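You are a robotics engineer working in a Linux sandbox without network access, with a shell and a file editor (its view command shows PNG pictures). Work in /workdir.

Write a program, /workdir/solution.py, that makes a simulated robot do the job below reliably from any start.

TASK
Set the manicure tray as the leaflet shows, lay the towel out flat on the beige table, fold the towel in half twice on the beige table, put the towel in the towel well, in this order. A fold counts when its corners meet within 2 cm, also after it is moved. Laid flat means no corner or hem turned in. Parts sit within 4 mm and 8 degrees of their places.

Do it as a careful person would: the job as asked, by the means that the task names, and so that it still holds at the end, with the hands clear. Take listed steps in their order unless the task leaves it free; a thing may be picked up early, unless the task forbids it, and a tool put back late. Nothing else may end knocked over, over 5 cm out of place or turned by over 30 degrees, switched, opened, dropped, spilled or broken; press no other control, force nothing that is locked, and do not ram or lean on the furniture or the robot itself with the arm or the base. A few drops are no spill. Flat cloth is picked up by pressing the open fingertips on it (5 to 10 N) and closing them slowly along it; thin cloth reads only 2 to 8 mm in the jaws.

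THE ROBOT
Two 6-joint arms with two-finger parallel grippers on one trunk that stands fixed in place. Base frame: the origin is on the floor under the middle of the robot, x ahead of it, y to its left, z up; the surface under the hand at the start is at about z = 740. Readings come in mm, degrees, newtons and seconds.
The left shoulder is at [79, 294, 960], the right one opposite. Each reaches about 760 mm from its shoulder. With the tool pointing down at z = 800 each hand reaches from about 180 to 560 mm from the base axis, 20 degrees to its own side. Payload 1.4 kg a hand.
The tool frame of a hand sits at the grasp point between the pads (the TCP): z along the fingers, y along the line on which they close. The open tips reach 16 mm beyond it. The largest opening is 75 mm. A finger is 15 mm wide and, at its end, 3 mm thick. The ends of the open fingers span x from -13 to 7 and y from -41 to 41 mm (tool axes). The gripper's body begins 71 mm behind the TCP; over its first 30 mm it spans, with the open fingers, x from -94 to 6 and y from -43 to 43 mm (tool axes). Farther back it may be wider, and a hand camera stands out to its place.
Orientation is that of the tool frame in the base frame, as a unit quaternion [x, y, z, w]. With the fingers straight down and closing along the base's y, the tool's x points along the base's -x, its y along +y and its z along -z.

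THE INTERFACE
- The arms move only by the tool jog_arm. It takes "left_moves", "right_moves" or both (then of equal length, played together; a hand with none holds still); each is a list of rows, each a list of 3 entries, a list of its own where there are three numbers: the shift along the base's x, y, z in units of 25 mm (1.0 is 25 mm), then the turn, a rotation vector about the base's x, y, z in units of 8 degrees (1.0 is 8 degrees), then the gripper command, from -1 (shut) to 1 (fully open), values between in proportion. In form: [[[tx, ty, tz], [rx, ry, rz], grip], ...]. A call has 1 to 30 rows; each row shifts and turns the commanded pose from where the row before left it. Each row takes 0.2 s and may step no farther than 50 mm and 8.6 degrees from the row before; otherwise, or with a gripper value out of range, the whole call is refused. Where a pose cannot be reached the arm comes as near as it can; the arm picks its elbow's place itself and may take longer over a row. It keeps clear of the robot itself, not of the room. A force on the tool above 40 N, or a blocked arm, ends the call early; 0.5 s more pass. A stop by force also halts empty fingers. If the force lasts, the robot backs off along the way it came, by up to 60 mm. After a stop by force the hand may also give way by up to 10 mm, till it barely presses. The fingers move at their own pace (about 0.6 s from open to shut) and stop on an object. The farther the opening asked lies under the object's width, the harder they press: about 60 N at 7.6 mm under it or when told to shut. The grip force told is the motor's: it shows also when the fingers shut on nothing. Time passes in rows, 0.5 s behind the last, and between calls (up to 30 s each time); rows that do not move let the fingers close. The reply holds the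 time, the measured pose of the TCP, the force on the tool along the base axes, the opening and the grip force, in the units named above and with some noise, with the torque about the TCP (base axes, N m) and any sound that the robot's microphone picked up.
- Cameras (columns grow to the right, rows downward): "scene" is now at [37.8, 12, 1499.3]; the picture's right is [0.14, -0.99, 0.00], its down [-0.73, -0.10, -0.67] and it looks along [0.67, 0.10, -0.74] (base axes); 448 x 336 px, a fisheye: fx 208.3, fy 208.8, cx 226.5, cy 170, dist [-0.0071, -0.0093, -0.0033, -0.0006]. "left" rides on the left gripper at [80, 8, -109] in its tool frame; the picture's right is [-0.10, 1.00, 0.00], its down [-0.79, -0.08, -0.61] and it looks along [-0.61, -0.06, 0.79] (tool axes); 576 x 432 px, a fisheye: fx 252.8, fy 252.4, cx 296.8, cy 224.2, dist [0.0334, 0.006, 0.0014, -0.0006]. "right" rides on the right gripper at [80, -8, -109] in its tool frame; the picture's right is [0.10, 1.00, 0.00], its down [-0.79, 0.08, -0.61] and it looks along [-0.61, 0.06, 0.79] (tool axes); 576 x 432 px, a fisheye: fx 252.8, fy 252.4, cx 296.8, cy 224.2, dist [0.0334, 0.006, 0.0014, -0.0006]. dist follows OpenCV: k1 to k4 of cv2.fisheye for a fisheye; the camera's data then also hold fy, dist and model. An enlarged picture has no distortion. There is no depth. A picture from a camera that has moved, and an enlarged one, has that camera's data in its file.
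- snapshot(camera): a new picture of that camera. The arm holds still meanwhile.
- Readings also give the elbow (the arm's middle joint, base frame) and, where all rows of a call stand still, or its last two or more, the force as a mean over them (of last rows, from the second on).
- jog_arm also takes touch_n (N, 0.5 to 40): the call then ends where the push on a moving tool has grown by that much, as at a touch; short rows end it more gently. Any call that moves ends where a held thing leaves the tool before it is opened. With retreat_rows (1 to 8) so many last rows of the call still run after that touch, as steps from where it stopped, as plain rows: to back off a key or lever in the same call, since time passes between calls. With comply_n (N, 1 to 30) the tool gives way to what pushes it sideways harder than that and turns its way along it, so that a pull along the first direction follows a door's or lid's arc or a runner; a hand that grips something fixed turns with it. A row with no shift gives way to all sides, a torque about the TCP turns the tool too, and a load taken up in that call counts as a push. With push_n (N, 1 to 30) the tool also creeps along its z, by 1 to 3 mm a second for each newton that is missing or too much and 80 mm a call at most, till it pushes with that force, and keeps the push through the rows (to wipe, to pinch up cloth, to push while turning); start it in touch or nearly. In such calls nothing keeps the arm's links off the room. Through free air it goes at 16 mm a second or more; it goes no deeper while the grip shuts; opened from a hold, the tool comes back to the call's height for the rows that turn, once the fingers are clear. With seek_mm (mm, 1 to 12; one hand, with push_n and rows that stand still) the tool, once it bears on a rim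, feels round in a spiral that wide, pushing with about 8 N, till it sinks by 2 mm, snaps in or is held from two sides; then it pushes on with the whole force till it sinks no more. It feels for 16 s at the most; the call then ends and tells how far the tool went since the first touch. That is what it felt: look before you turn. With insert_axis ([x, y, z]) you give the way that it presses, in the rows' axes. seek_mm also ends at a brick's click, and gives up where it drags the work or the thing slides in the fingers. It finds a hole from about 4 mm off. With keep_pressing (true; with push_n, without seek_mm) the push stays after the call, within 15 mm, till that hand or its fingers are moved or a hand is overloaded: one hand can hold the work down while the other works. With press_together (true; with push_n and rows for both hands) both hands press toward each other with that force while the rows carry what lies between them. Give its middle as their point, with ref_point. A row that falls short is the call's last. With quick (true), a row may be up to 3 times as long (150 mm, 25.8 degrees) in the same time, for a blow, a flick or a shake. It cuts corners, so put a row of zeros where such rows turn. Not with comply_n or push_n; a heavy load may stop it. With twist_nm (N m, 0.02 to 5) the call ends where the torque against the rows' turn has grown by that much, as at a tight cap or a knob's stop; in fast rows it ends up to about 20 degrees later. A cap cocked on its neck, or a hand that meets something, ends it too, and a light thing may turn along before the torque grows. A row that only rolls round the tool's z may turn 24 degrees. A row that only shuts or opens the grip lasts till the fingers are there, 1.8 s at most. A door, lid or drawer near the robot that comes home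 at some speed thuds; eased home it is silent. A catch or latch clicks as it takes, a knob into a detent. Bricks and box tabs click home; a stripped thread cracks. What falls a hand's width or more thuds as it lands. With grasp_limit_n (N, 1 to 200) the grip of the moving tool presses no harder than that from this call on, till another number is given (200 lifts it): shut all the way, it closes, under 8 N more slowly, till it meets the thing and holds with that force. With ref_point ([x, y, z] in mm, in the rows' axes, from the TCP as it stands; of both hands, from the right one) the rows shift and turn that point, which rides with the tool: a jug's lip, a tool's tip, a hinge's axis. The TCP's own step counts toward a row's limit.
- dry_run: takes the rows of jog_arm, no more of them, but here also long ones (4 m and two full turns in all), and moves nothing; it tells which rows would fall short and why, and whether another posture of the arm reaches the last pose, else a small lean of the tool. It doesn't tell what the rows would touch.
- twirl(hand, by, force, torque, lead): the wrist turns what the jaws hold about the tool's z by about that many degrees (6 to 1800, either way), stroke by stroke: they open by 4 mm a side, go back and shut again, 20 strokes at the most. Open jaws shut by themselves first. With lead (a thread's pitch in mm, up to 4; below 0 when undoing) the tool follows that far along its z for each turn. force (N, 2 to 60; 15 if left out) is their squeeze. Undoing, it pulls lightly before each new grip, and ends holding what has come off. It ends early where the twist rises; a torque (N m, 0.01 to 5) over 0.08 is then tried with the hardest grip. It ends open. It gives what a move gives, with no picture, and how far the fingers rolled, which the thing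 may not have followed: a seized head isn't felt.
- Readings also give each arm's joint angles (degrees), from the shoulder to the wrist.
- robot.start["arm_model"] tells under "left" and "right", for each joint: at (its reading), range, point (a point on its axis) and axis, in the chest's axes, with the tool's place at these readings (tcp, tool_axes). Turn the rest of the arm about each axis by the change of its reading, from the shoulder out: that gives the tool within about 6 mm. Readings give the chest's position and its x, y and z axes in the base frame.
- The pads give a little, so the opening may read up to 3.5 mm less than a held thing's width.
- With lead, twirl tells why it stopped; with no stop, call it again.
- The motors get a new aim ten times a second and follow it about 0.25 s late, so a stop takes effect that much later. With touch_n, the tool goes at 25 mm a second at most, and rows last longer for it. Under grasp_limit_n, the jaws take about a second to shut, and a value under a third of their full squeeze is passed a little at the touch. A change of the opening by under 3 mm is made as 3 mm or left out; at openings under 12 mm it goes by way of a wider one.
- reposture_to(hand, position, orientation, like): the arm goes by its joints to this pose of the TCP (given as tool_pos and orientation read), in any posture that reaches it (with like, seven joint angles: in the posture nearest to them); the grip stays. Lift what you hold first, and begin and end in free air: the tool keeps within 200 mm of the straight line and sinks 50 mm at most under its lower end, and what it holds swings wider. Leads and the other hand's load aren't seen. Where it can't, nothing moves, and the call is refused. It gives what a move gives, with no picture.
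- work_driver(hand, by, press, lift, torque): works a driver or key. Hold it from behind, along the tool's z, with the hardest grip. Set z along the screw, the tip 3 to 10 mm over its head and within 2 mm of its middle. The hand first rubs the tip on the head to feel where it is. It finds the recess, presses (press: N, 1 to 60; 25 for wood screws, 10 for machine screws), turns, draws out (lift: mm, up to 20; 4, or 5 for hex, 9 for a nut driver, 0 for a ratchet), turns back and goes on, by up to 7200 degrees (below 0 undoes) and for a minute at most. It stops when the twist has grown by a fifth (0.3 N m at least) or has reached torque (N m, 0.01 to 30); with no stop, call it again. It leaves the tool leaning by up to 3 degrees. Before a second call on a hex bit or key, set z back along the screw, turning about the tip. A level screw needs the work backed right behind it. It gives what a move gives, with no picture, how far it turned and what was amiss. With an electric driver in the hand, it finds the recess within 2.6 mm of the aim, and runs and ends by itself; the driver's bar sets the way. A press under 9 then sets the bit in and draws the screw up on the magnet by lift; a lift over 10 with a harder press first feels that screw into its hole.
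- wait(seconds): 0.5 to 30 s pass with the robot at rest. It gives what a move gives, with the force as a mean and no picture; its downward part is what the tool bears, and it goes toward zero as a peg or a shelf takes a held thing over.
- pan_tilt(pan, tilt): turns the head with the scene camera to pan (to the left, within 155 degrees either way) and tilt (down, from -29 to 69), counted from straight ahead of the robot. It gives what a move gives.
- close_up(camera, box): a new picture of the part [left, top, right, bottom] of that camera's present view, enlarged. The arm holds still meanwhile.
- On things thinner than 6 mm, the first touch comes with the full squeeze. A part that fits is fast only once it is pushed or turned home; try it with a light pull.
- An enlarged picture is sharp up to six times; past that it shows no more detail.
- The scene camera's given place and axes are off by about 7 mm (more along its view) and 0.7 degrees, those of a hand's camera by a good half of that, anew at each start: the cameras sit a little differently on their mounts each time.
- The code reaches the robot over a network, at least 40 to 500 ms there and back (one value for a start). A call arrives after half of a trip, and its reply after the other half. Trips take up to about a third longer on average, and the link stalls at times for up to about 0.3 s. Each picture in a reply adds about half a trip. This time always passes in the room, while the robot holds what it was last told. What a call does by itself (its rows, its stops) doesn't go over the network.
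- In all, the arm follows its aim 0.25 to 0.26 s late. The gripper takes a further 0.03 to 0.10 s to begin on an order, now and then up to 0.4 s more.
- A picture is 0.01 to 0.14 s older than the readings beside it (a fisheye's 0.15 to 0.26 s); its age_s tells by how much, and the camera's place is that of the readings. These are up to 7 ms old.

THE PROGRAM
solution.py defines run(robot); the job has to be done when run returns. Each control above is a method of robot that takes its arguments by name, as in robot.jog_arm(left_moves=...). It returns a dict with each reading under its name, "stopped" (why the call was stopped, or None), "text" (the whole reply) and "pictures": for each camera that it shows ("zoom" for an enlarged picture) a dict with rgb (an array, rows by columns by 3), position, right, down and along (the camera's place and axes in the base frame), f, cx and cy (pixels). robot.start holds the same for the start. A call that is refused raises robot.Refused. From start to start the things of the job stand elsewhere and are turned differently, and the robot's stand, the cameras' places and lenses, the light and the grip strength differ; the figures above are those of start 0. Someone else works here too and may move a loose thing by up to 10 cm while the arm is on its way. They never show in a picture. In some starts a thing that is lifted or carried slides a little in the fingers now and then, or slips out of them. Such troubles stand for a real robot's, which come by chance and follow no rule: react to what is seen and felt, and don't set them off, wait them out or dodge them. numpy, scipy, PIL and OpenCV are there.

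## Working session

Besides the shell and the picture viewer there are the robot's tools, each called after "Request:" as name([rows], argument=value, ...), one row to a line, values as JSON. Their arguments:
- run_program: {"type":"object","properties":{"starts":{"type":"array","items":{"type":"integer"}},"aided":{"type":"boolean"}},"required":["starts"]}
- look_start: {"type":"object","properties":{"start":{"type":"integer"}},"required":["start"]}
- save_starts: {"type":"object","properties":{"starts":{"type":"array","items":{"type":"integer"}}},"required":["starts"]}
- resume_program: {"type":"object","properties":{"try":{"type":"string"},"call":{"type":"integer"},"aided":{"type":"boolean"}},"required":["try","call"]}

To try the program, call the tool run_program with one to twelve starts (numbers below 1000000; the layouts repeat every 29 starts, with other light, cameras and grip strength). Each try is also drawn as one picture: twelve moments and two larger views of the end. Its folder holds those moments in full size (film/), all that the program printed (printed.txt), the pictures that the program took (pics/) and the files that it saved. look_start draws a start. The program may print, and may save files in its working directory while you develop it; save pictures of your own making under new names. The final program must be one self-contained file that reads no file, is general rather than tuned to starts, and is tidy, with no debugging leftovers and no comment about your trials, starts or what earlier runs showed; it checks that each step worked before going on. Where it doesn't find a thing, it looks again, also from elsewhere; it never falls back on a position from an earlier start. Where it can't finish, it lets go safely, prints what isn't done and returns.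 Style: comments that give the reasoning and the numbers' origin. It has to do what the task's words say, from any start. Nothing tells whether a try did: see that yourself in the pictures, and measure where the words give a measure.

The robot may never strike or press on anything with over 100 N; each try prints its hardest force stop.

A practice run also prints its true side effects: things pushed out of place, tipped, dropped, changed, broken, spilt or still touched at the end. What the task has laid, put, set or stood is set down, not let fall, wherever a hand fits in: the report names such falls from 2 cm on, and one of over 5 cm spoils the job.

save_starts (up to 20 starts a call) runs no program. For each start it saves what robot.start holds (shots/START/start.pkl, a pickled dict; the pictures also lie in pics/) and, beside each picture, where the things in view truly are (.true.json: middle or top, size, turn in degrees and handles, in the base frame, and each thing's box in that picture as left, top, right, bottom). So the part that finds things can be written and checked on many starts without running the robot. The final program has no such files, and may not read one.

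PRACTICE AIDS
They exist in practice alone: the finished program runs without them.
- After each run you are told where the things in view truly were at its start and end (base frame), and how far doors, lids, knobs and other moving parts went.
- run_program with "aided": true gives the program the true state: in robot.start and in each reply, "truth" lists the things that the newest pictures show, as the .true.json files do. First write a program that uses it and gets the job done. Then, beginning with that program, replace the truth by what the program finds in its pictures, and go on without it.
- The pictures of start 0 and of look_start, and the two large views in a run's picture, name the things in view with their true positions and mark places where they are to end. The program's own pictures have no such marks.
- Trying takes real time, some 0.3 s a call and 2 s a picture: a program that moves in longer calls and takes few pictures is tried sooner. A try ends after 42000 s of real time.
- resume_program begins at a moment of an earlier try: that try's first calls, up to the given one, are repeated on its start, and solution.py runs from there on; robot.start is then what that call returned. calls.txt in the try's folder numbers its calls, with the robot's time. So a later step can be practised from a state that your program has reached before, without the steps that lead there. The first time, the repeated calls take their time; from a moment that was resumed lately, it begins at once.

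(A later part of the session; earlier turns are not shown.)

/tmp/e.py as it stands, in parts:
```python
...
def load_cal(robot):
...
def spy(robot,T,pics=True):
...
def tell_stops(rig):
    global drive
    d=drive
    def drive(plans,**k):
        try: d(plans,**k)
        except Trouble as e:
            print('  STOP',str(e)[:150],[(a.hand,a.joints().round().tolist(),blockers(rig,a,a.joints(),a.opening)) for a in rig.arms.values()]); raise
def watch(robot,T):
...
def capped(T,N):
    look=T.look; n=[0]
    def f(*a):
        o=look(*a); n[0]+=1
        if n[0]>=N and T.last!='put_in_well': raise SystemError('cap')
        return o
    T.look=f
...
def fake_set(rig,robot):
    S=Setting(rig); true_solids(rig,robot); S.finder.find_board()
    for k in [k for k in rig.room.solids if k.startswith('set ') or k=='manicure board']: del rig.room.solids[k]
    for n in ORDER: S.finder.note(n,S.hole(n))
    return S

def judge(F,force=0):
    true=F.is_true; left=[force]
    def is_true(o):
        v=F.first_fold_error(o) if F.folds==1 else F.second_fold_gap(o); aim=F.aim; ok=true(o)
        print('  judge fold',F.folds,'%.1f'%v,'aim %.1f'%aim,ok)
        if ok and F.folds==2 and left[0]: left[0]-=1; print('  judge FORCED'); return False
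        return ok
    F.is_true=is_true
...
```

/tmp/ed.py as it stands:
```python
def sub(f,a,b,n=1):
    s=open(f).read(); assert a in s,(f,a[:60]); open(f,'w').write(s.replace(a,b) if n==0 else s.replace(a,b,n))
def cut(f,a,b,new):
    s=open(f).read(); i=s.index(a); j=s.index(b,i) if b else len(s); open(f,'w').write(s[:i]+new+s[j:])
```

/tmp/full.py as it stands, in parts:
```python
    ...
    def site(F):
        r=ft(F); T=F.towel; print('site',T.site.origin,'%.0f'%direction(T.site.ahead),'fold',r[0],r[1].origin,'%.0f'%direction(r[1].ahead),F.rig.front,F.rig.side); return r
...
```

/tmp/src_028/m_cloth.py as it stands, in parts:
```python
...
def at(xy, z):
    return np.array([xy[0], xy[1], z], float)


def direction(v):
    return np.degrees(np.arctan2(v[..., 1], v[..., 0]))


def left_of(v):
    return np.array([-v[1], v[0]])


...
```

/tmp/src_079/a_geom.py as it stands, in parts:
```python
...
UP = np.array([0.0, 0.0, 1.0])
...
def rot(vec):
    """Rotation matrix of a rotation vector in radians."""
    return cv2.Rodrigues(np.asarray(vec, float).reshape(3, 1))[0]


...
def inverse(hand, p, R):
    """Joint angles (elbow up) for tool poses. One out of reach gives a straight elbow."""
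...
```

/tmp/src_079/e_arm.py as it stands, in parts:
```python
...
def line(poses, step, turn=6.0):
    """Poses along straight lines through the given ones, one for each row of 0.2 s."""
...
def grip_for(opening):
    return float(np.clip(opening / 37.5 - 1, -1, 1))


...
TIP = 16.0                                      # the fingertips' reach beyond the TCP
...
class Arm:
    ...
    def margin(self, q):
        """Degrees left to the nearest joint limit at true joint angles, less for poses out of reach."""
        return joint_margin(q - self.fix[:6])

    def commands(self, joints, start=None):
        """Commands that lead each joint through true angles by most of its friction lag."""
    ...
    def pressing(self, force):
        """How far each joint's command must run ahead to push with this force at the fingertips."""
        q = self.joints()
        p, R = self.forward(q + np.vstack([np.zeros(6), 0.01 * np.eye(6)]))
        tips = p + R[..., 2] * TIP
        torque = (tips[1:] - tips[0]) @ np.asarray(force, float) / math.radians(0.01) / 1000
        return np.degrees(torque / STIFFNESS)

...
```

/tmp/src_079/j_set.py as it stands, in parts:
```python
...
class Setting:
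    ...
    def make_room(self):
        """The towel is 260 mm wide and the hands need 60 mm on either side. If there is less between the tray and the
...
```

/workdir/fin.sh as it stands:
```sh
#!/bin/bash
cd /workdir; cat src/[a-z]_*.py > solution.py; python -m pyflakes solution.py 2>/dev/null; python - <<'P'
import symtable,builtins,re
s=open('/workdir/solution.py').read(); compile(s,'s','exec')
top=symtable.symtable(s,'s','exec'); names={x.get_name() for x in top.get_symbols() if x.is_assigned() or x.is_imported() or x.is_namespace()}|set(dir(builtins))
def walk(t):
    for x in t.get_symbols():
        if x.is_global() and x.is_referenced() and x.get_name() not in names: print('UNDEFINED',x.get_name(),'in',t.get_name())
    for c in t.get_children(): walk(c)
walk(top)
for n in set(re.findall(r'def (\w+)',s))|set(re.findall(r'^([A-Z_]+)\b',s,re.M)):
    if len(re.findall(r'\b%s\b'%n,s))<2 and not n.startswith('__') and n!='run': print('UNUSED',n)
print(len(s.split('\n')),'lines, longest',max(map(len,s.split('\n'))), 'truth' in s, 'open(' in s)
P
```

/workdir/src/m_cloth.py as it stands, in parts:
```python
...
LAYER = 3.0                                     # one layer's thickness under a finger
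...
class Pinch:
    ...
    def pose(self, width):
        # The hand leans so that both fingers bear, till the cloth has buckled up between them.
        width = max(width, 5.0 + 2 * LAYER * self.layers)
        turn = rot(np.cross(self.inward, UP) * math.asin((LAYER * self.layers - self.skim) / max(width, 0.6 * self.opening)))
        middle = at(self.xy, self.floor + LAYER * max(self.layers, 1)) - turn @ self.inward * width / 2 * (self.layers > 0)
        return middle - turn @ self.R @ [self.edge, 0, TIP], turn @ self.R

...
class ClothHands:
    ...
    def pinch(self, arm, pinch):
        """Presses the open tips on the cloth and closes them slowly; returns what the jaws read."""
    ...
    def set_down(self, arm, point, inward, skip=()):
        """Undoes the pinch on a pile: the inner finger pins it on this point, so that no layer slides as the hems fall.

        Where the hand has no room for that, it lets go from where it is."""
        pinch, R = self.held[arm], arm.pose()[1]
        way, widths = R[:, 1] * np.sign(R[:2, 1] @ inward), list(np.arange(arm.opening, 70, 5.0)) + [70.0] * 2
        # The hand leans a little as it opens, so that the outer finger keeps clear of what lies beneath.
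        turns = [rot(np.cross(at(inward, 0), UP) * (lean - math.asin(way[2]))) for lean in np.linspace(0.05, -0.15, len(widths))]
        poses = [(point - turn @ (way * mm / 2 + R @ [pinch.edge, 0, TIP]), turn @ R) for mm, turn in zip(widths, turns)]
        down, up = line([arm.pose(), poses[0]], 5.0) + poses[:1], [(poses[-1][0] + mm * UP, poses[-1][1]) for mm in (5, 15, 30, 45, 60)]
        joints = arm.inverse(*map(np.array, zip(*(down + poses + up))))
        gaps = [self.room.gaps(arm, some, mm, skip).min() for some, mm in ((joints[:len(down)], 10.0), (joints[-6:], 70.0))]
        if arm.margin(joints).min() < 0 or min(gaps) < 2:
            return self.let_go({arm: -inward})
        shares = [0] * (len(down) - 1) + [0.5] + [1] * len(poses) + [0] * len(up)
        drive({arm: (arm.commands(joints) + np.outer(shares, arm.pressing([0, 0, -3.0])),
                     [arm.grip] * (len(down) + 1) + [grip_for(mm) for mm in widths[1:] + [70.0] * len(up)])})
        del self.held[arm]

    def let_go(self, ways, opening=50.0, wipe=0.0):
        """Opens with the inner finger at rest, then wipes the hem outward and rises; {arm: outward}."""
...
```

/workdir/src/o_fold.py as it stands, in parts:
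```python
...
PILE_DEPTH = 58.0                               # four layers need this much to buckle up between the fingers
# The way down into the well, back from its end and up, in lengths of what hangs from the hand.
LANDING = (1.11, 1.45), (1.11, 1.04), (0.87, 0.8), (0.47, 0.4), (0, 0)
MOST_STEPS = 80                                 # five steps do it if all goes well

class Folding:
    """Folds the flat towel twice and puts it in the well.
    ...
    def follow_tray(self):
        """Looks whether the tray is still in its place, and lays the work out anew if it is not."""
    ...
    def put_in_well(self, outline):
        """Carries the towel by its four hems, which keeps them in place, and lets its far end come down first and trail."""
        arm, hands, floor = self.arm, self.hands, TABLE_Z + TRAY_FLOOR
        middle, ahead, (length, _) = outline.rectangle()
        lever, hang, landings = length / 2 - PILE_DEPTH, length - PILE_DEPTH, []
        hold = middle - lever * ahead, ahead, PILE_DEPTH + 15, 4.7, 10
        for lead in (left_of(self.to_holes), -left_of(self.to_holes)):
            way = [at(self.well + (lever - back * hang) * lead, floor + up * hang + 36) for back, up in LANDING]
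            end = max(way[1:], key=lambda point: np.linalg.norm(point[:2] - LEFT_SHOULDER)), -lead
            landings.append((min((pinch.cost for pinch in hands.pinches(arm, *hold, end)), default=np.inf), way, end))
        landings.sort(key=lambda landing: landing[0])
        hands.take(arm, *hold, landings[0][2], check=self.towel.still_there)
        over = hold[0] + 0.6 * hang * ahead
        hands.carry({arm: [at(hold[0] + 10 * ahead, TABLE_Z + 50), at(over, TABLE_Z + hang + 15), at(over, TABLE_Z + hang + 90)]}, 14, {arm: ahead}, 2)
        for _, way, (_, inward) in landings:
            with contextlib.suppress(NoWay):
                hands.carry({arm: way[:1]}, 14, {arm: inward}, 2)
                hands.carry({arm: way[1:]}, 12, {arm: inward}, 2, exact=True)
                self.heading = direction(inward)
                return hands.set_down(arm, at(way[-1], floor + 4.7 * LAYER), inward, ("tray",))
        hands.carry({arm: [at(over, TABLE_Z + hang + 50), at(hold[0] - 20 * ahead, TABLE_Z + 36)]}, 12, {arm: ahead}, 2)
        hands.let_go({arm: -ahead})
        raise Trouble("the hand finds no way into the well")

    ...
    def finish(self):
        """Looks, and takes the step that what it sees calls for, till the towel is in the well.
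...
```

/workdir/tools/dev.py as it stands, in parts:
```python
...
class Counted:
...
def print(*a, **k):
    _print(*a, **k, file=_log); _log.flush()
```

View /workdir/v/m.png

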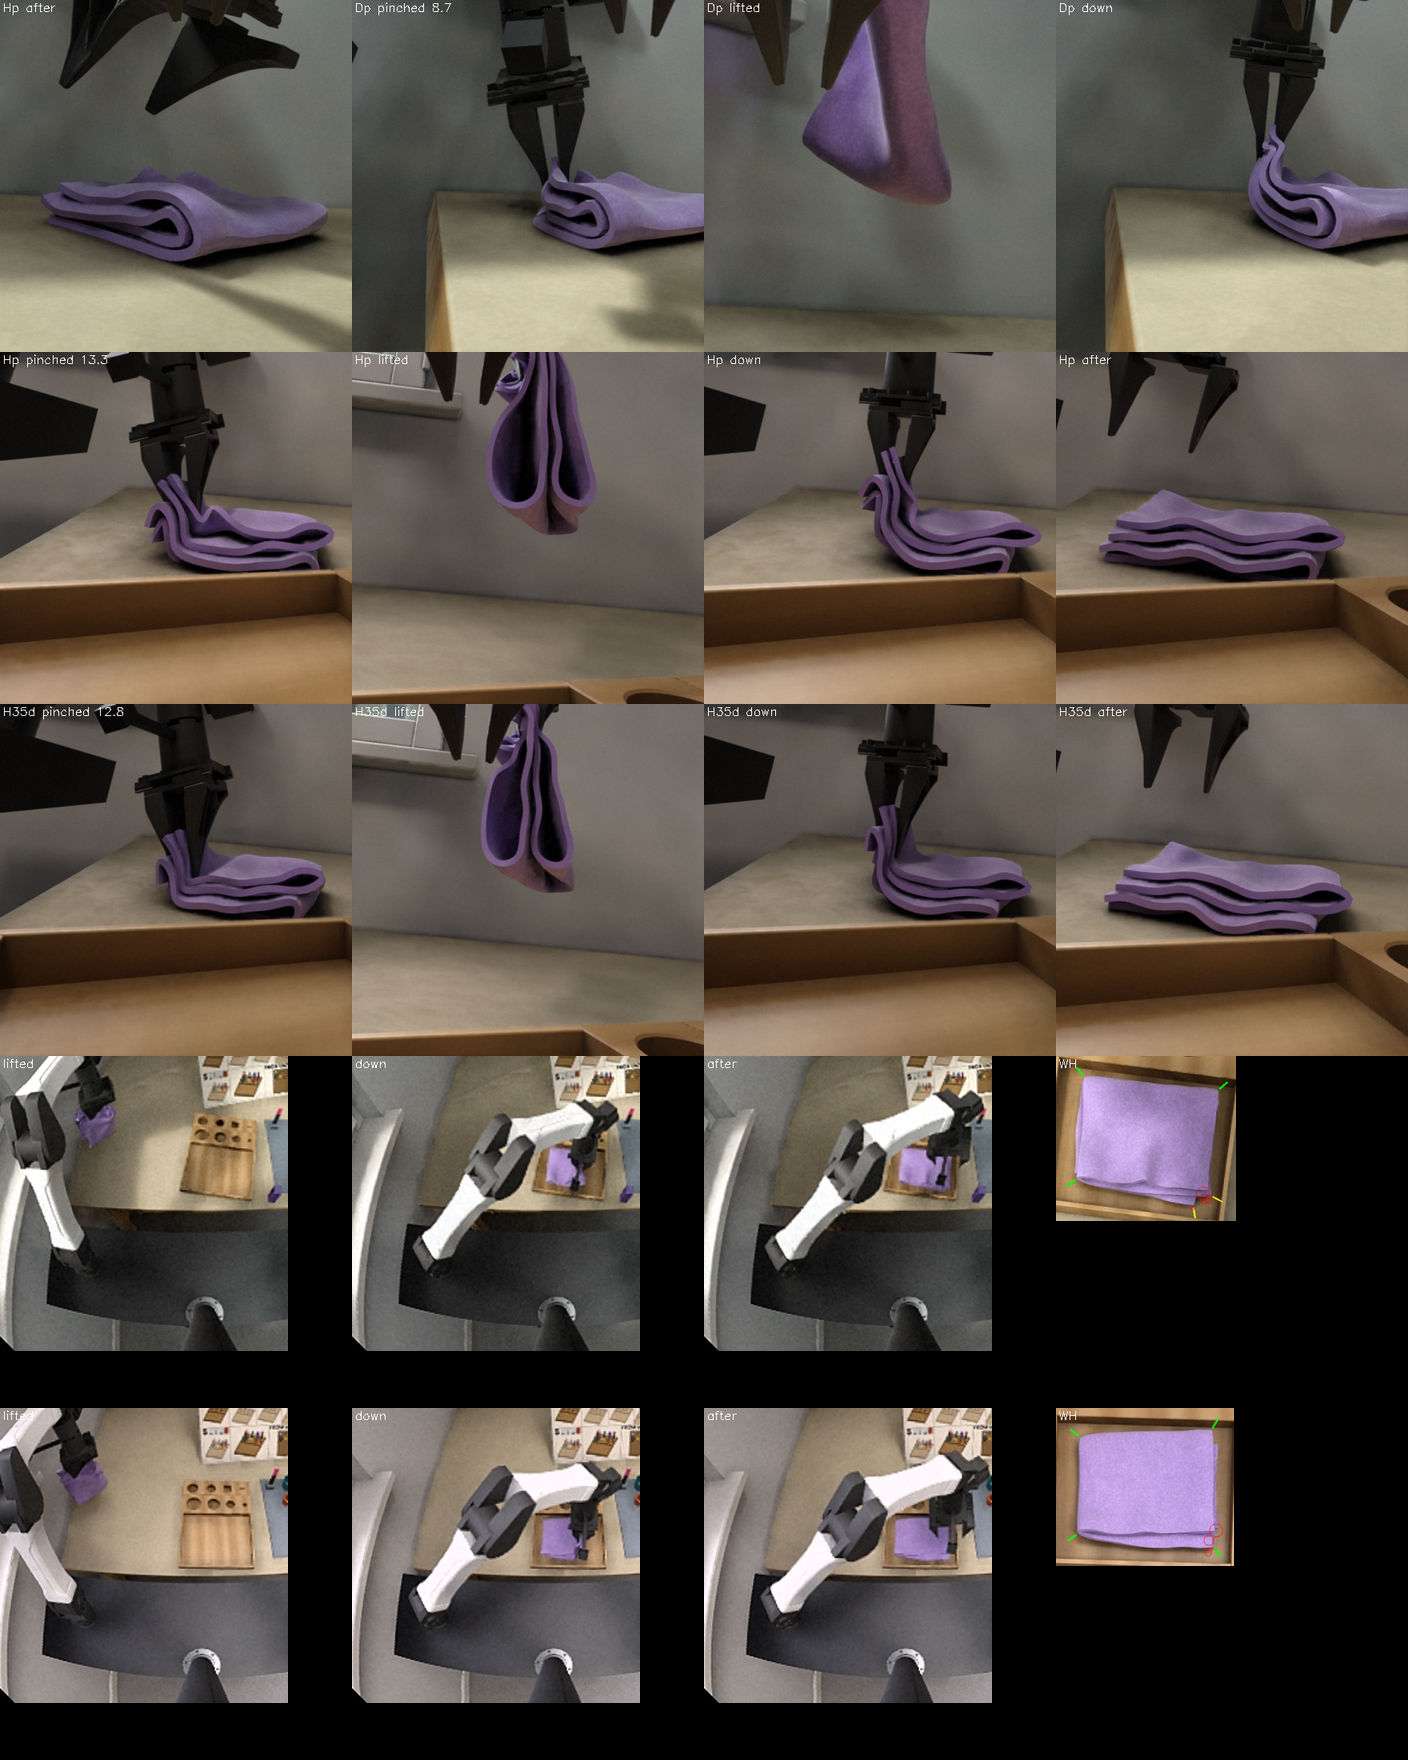

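```bash
cd /workdir && grep -h "STOP" runs/081_*/log.txt | cut -c1-260; grep -l "can't take that pose" runs/0[5-8]*/log.txt runs/0[5-8]*/printed.txt | sed 's/runs.//; s/.log.txt//; s/.printed.txt//' | sort -u | tr '\n' ' '; grep -n "JOINT_LOW\b" src/a_geom.py; sed -n '/^def inverse/,/^def joint_margin/p' src/a_geom.py
```

```text
  STOP the arm stopped: row 1 (row 1: the arm can't take that pose from this posture; short by 0.0 mm and 4.0 degrees) [('left', [4.0, 21.0, 42.0, -64.0, 0.0, 87.0], {'sill': (37, 227)}), ('right', [60.0, 22.0, 55.0, -150.0, 1.0, -2.0], {'tray': (44, 223), 'bo
  STOP the arm stopped: stopped in row 19 (left hand): the force on the tool passed its limit at 40 N (the readings are from after the stop); the commanded p [('left', [-14.0, 13.0, 60.0, -96.0, -5.0, -48.0], {}), ('right', [-1.0, -45.0, 4.0, -35.0, -1.0, 0.0]
  STOP the arm stopped: row 1 (row 1: the arm can't take that pose from this posture; short by 0.0 mm and 5.0 degrees) [('left', [11.0, 26.0, 35.0, -66.0, 30.0, 82.0], {'wall': (29, 130), 'sill': (43, 227)}), ('right', [63.0, 33.0, 34.0, -141.0, 1.0, -1.0], {'
  STOP the arm stopped: stopped in row 19 (left hand): the force on the tool passed its limit at 48 N (the readings are from after the stop); the commanded p [('left', [14.0, 16.0, 61.0, -98.0, 27.0, 76.0], {'wall': (33, 130)}), ('right', [63.0, 32.0, 35.0, -1
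  STOP the arm stopped: row 1 (row 1: the arm can't take that pose from this posture; short by 0.0 mm and 4.0 degrees) [('left', [-44.0, 33.0, 21.0, -68.0, 12.0, 42.0], {'tray': (-2, 11), 'body0': (44, 223)}), ('right', [-2.0, -45.0, 5.0, -35.0, 0.0, 0.0], {})
  STOP the arm stopped: row 1 (row 1: the arm can't take that pose from this posture; short by 0.0 mm and 4.0 degrees) [('left', [-6.0, 33.0, 33.0, -59.0, 20.0, -71.0], {}), ('right', [61.0, 38.0, 43.0, -154.0, 1.0, -1.0], {'body0': (42, 224)})]
  STOP the arm stopped: stopped in row 17 (left hand): the force on the tool passed its limit at 40 N (the readings are from after the stop); the commanded p [('left', [18.0, 14.0, 61.0, -97.0, 7.0, 54.0], {'wall': (37, 131), 'sill': (32, 226)}), ('right', [60
  STOP the arm stopped: row 1 (row 1: the arm can't take that pose from this posture; short by 0.0 mm and 3.0 degrees) [('left', [6.0, 21.0, 43.0, -70.0, 18.0, 69.0], {}), ('right', [61.0, 37.0, 45.0, -156.0, 2.0, -1.0], {'body0': (35, 224)})]
  STOP the arm stopped: stopped in row 18 (left hand): the force on the tool passed its limit at 41 N (the readings are from after the stop); the commanded p [('left', [18.0, 12.0, 68.0, -109.0, 17.0, 55.0], {}), ('right', [63.0, 34.0, 31.0, -139.0, 2.0, -1.0]
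  STOP the arm stopped: stopped in row 19 (left hand): the force on the tool passed its limit at 47 N (the readings are from after the stop); the commanded p [('left', [2.0, 13.0, 63.0, -91.0, 11.0, 91.0], {'wall': (45, 130), 'sill': (26, 227)}), ('right', [33
  STOP the arm stopped: row 1 (row 1: the arm can't take that pose from this posture; short by 0.0 mm and 4.0 degrees) [('left', [-26.0, 30.0, 28.0, -68.0, -17.0, -60.0], {}), ('right', [16.0, 14.0, 59.0, -134.0, 57.0, 24.0], {'tray': (44, 224), 'cuticle cream
  STOP the arm stopped: stopped in row 19 (left hand): the force on the tool passed its limit at 40 N (the readings are from after the stop); the commanded p [('left', [-29.0, 16.0, 59.0, -98.0, 1.0, -36.0], {}), ('right', [28.0, 24.0, 46.0, -135.0, 51.0, 19.0
  STOP the arm stopped: stopped in row 17 (left hand): the force on the tool passed its limit at 40 N (the readings are from after the stop); the commanded p [('left', [-25.0, 13.0, 62.0, -97.0, -5.0, -46.0], {}), ('right', [29.0, 24.0, 47.0, -135.0, 51.0, 19.
  STOP the arm stopped: row 5 (row 5: the arm would meet the robot's body; short by 4.0 mm and 1.0 degrees) [('left', [29.0, 12.0, 76.0, -115.0, 28.0, 44.0], {'wall': (25, 131), 'sill': (44, 226), 'body0': (4, 199), 'body2': (31, 234)}), ('right', [0.0, -45.0,
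  STOP the arm stopped: row 1 (row 1: the arm can't take that pose from this posture; short by 0.0 mm and 3.0 degrees) [('left', [-0.0, 36.0, 20.0, -57.0, 0.0, 0.0], {}), ('right', [-0.0, -46.0, 6.0, -35.0, 0.0, 0.0], {})]
  STOP the arm stopped: stopped in row 18 (left hand): the force on the tool passed its limit at 57 N (the readings are from after the stop); the commanded p [('left', [-17.0, 19.0, 71.0, -106.0, 20.0, -99.0], {'wall': (45, 223)}), ('right', [59.0, 31.0, 58.0,
  STOP the arm stopped: row 1 (row 1: the arm can't take that pose from this posture; short by 0.0 mm and 3.0 degrees) [('left', [-12.0, 28.0, 34.0, -62.0, -0.0, -69.0], {}), ('right', [36.0, 29.0, 39.0, -134.0, 48.0, 17.0], {'tray': (42, 223)})]
  STOP the arm stopped: stopped in row 17 (left hand): the force on the tool passed its limit at 42 N (the readings are from after the stop); the commanded p [('left', [-12.0, 15.0, 68.0, -96.0, 9.0, -100.0], {'wall': (30, 223)}), ('right', [59.0, 31.0, 58.0, 
  STOP the arm stopped: stopped in row 16 (left hand): the force on the tool passed its limit at 54 N (the readings are from after the stop); the commanded p [('left', [-5.0, 9.0, 67.0, -92.0, -15.0, -72.0], {'wall': (26, 224)}), ('right', [-1.0, -46.0, 5.0, -
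081_start10 081_start14 081_start15 081_start20 081_start8 91:JOINT_LOW = np.array([-148.0, -88.0, -88.0, -178.0, -88.0, -118.0])
131:    return np.minimum(np.minimum(q - JOINT_LOW, JOINT_HIGH - q).min(-1), (bend - 14.0) / 2)
def inverse(hand, p, R):
    """Joint angles (elbow up) for tool poses. One out of reach gives a straight elbow."""
    w = p - R @ TCP_FROM_WRIST - np.array([60.0, 300.0 * SIDE[hand], 960.0])
    q1 = np.arctan2(w[..., 1], w[..., 0])
    M = rz(-np.degrees(q1)) @ R @ DOWN_TOOL
    q5 = np.arcsin(np.clip(-M[..., 1, 2], -1, 1))
    pitch = np.arctan2(M[..., 0, 2], M[..., 2, 2])
    q6 = np.arctan2(M[..., 1, 0], M[..., 1, 1])
    r = np.hypot(w[..., 0], w[..., 1]) - 20.0 + WRIST_DROP * np.sin(pitch)
    z = w[..., 2] + WRIST_DROP * np.cos(pitch)
    fore = math.hypot(FOREARM[0], FOREARM[2])
    c = np.clip((r * r + z * z - UPPER_ARM ** 2 - fore ** 2) / (2 * UPPER_ARM * fore), -1, 1)
    bend = np.arccos(c)
    q2 = np.arctan2(r, z) - np.arctan2(fore * np.sin(bend), UPPER_ARM + fore * c)
    q3 = bend - math.atan2(FOREARM[0], FOREARM[2])
    return np.degrees(np.stack([q1, q2, q3, pitch - q2 - q3, q5, q6], -1))


def joint_margin(q):
```

```bash
cd /workdir && python - <<'E'
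import sys; sys.path.insert(0,'/tmp')
from ed import *
sub('src/m_cloth.py',"""        # The hand leans so that both fingers bear, till the cloth has buckled up between them.
        width = max(width, 5.0 + 2 * LAYER * self.layers)
        turn = rot(np.cross(self.inward, UP) * math.asin((LAYER * self.layers - self.skim) / max(width, 0.6 * self.opening)))
        middle = at(self.xy, self.floor + LAYER * max(self.layers, 1)) - turn @ self.inward * width / 2 * (self.layers > 0)
""","""        # A pile bunches under the tips as they squeeze it, so there the hand gives way by 5 mm.
        height = LAYER * max(self.layers, 1) + (self.layers > 4) * np.clip((38 - width) / 3, 0, 5)
        # The hand leans so that both fingers bear, till the cloth has buckled up between them.
        width = max(width, 5.0 + 2 * LAYER * self.layers)
        turn = rot(np.cross(self.inward, UP) * math.asin((LAYER * self.layers - self.skim) / max(width, 0.6 * self.opening)))
        middle = at(self.xy, self.floor + height) - turn @ self.inward * width / 2 * (self.layers > 0)
""")
cut('src/m_cloth.py',"        pinch, R = self.held[arm], arm.pose()[1]\n        way, widths","        del self.held[arm]\n","""        pinch, R = self.held[arm], arm.pose()[1]
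        way, widths = R[:, 1] * np.sign(R[:2, 1] @ inward), list(np.arange(arm.opening, 64, 5.0)) + [64.0] * 2
        # The hand leans a little as it opens, so that the outer finger keeps clear of what lies beneath.
        # Bearing on one finger, the soft wrist gives way by 10 mm; the way makes up for that.
        turns = [(t, rot(np.cross(at(inward, 0), UP) * (-0.12 * t - math.asin(way[2])))) for t in np.linspace(0, 1, len(widths))]
        poses = [(point - 12 * t * at(inward, 0) - turn @ (way * mm / 2 + R @ [pinch.edge, 0, TIP]), turn @ R) for mm, (t, turn) in zip(widths, turns)]
        down, up = line([arm.pose(), poses[0]], 5.0) + poses[:1], [(poses[-1][0] + mm * UP, poses[-1][1]) for mm in (5, 15, 30, 45, 60)]
        joints = arm.inverse(*map(np.array, zip(*(down + poses + up))))
        gaps = [self.room.gaps(arm, some, mm, skip).min() for some, mm in ((joints[:len(down)], 10.0), (joints[-6:], widths[-1]))]
        if arm.margin(joints).min() < 0 or min(gaps) < 2:
            return self.let_go({arm: -inward})
        shares = [0] * (len(down) - 1) + [0.5] + [1] * len(poses) + [0] * len(up)
        drive({arm: (arm.commands(joints) + np.outer(shares, arm.pressing([0, 0, -3.0])),
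                     [arm.grip] * (len(down) + 1) + [grip_for(mm) for mm in widths[1:] + widths[-1:] * len(up)])})
""")
sub('src/o_fold.py',"""# The way down into the well, back from its end and up, in lengths of what hangs from the hand.
LANDING = (1.11, 1.45), (1.11, 1.04), (0.87, 0.8), (0.47, 0.4), (0, 0)
""","""PILE_SHIFT = 15.0                               # the pile is held this far from its middle line, toward its corners
# The way down into the well, back from its end and up, in lengths of what hangs from the hand. The pile is
# laid on the rim and drawn in over it, which runs the slack out of the upper layers.
LANDING = (1.5, 1.45), (1.5, 1.04), (1.27, 0.8), (0.7, 0.22), (0, 0)
""")
sub('src/o_fold.py',"""        hold = middle - lever * ahead, ahead, PILE_DEPTH + 15, 4.7, 10
        for lead in (left_of(self.to_holes), -left_of(self.to_holes)):
            way = [at(self.well + (lever - back * hang) * lead, floor + up * hang + 36) for back, up in LANDING]
""","""        hold = middle - lever * ahead - PILE_SHIFT * self.side * left_of(ahead), ahead, PILE_DEPTH + 15, 4.7, 10
        for lead in (left_of(self.to_holes), -left_of(self.to_holes)):
            goal = self.well + (lever - 3) * lead + PILE_SHIFT * self.side * left_of(lead)
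            way = [at(goal - back * hang * lead, floor + up * hang + 36) for back, up in LANDING]
""")
E
sed -n '/def set_down/,/def let_go/p' src/m_cloth.py | tail -8
cat > exp41.py <<'E'
def run(robot):
    robot=Counted(robot); rig=load_cal(robot); tell_stops(rig); S=fake_set(rig,robot)
    try:
        S.make_room(); F=Folding(S); T=F.towel; F.follow_tray(); spy(robot,T,False); watch(robot,T); judge(F); true=F.is_true; F.is_true=lambda o: true(o) or True
        print('site',T.site.origin,'%.0f'%direction(T.site.ahead),'fold',F.side,F.site.origin,'%.0f'%direction(F.site.ahead),rig.front,rig.side); capped(T,8)
        F.finish(); print('DONE')
    except (Trouble,SystemError) as e: print('TROUBLE',e)
    except Exception:
        import traceback; print('EXC',traceback.format_exc()[-700:])
E
./fin.sh; ./b.sh exp41.py
```

```text
        if arm.margin(joints).min() < 0 or min(gaps) < 2:
            return self.let_go({arm: -inward})
        shares = [0] * (len(down) - 1) + [0.5] + [1] * len(poses) + [0] * len(up)
        drive({arm: (arm.commands(joints) + np.outer(shares, arm.pressing([0, 0, -3.0])),
                     [arm.grip] * (len(down) + 1) + [grip_for(mm) for mm in widths[1:] + widths[-1:] * len(up)])})
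        del self.held[arm]

    def let_go(self, ways, opening=50.0, wipe=0.0):
3145 lines, longest 157 False False
```

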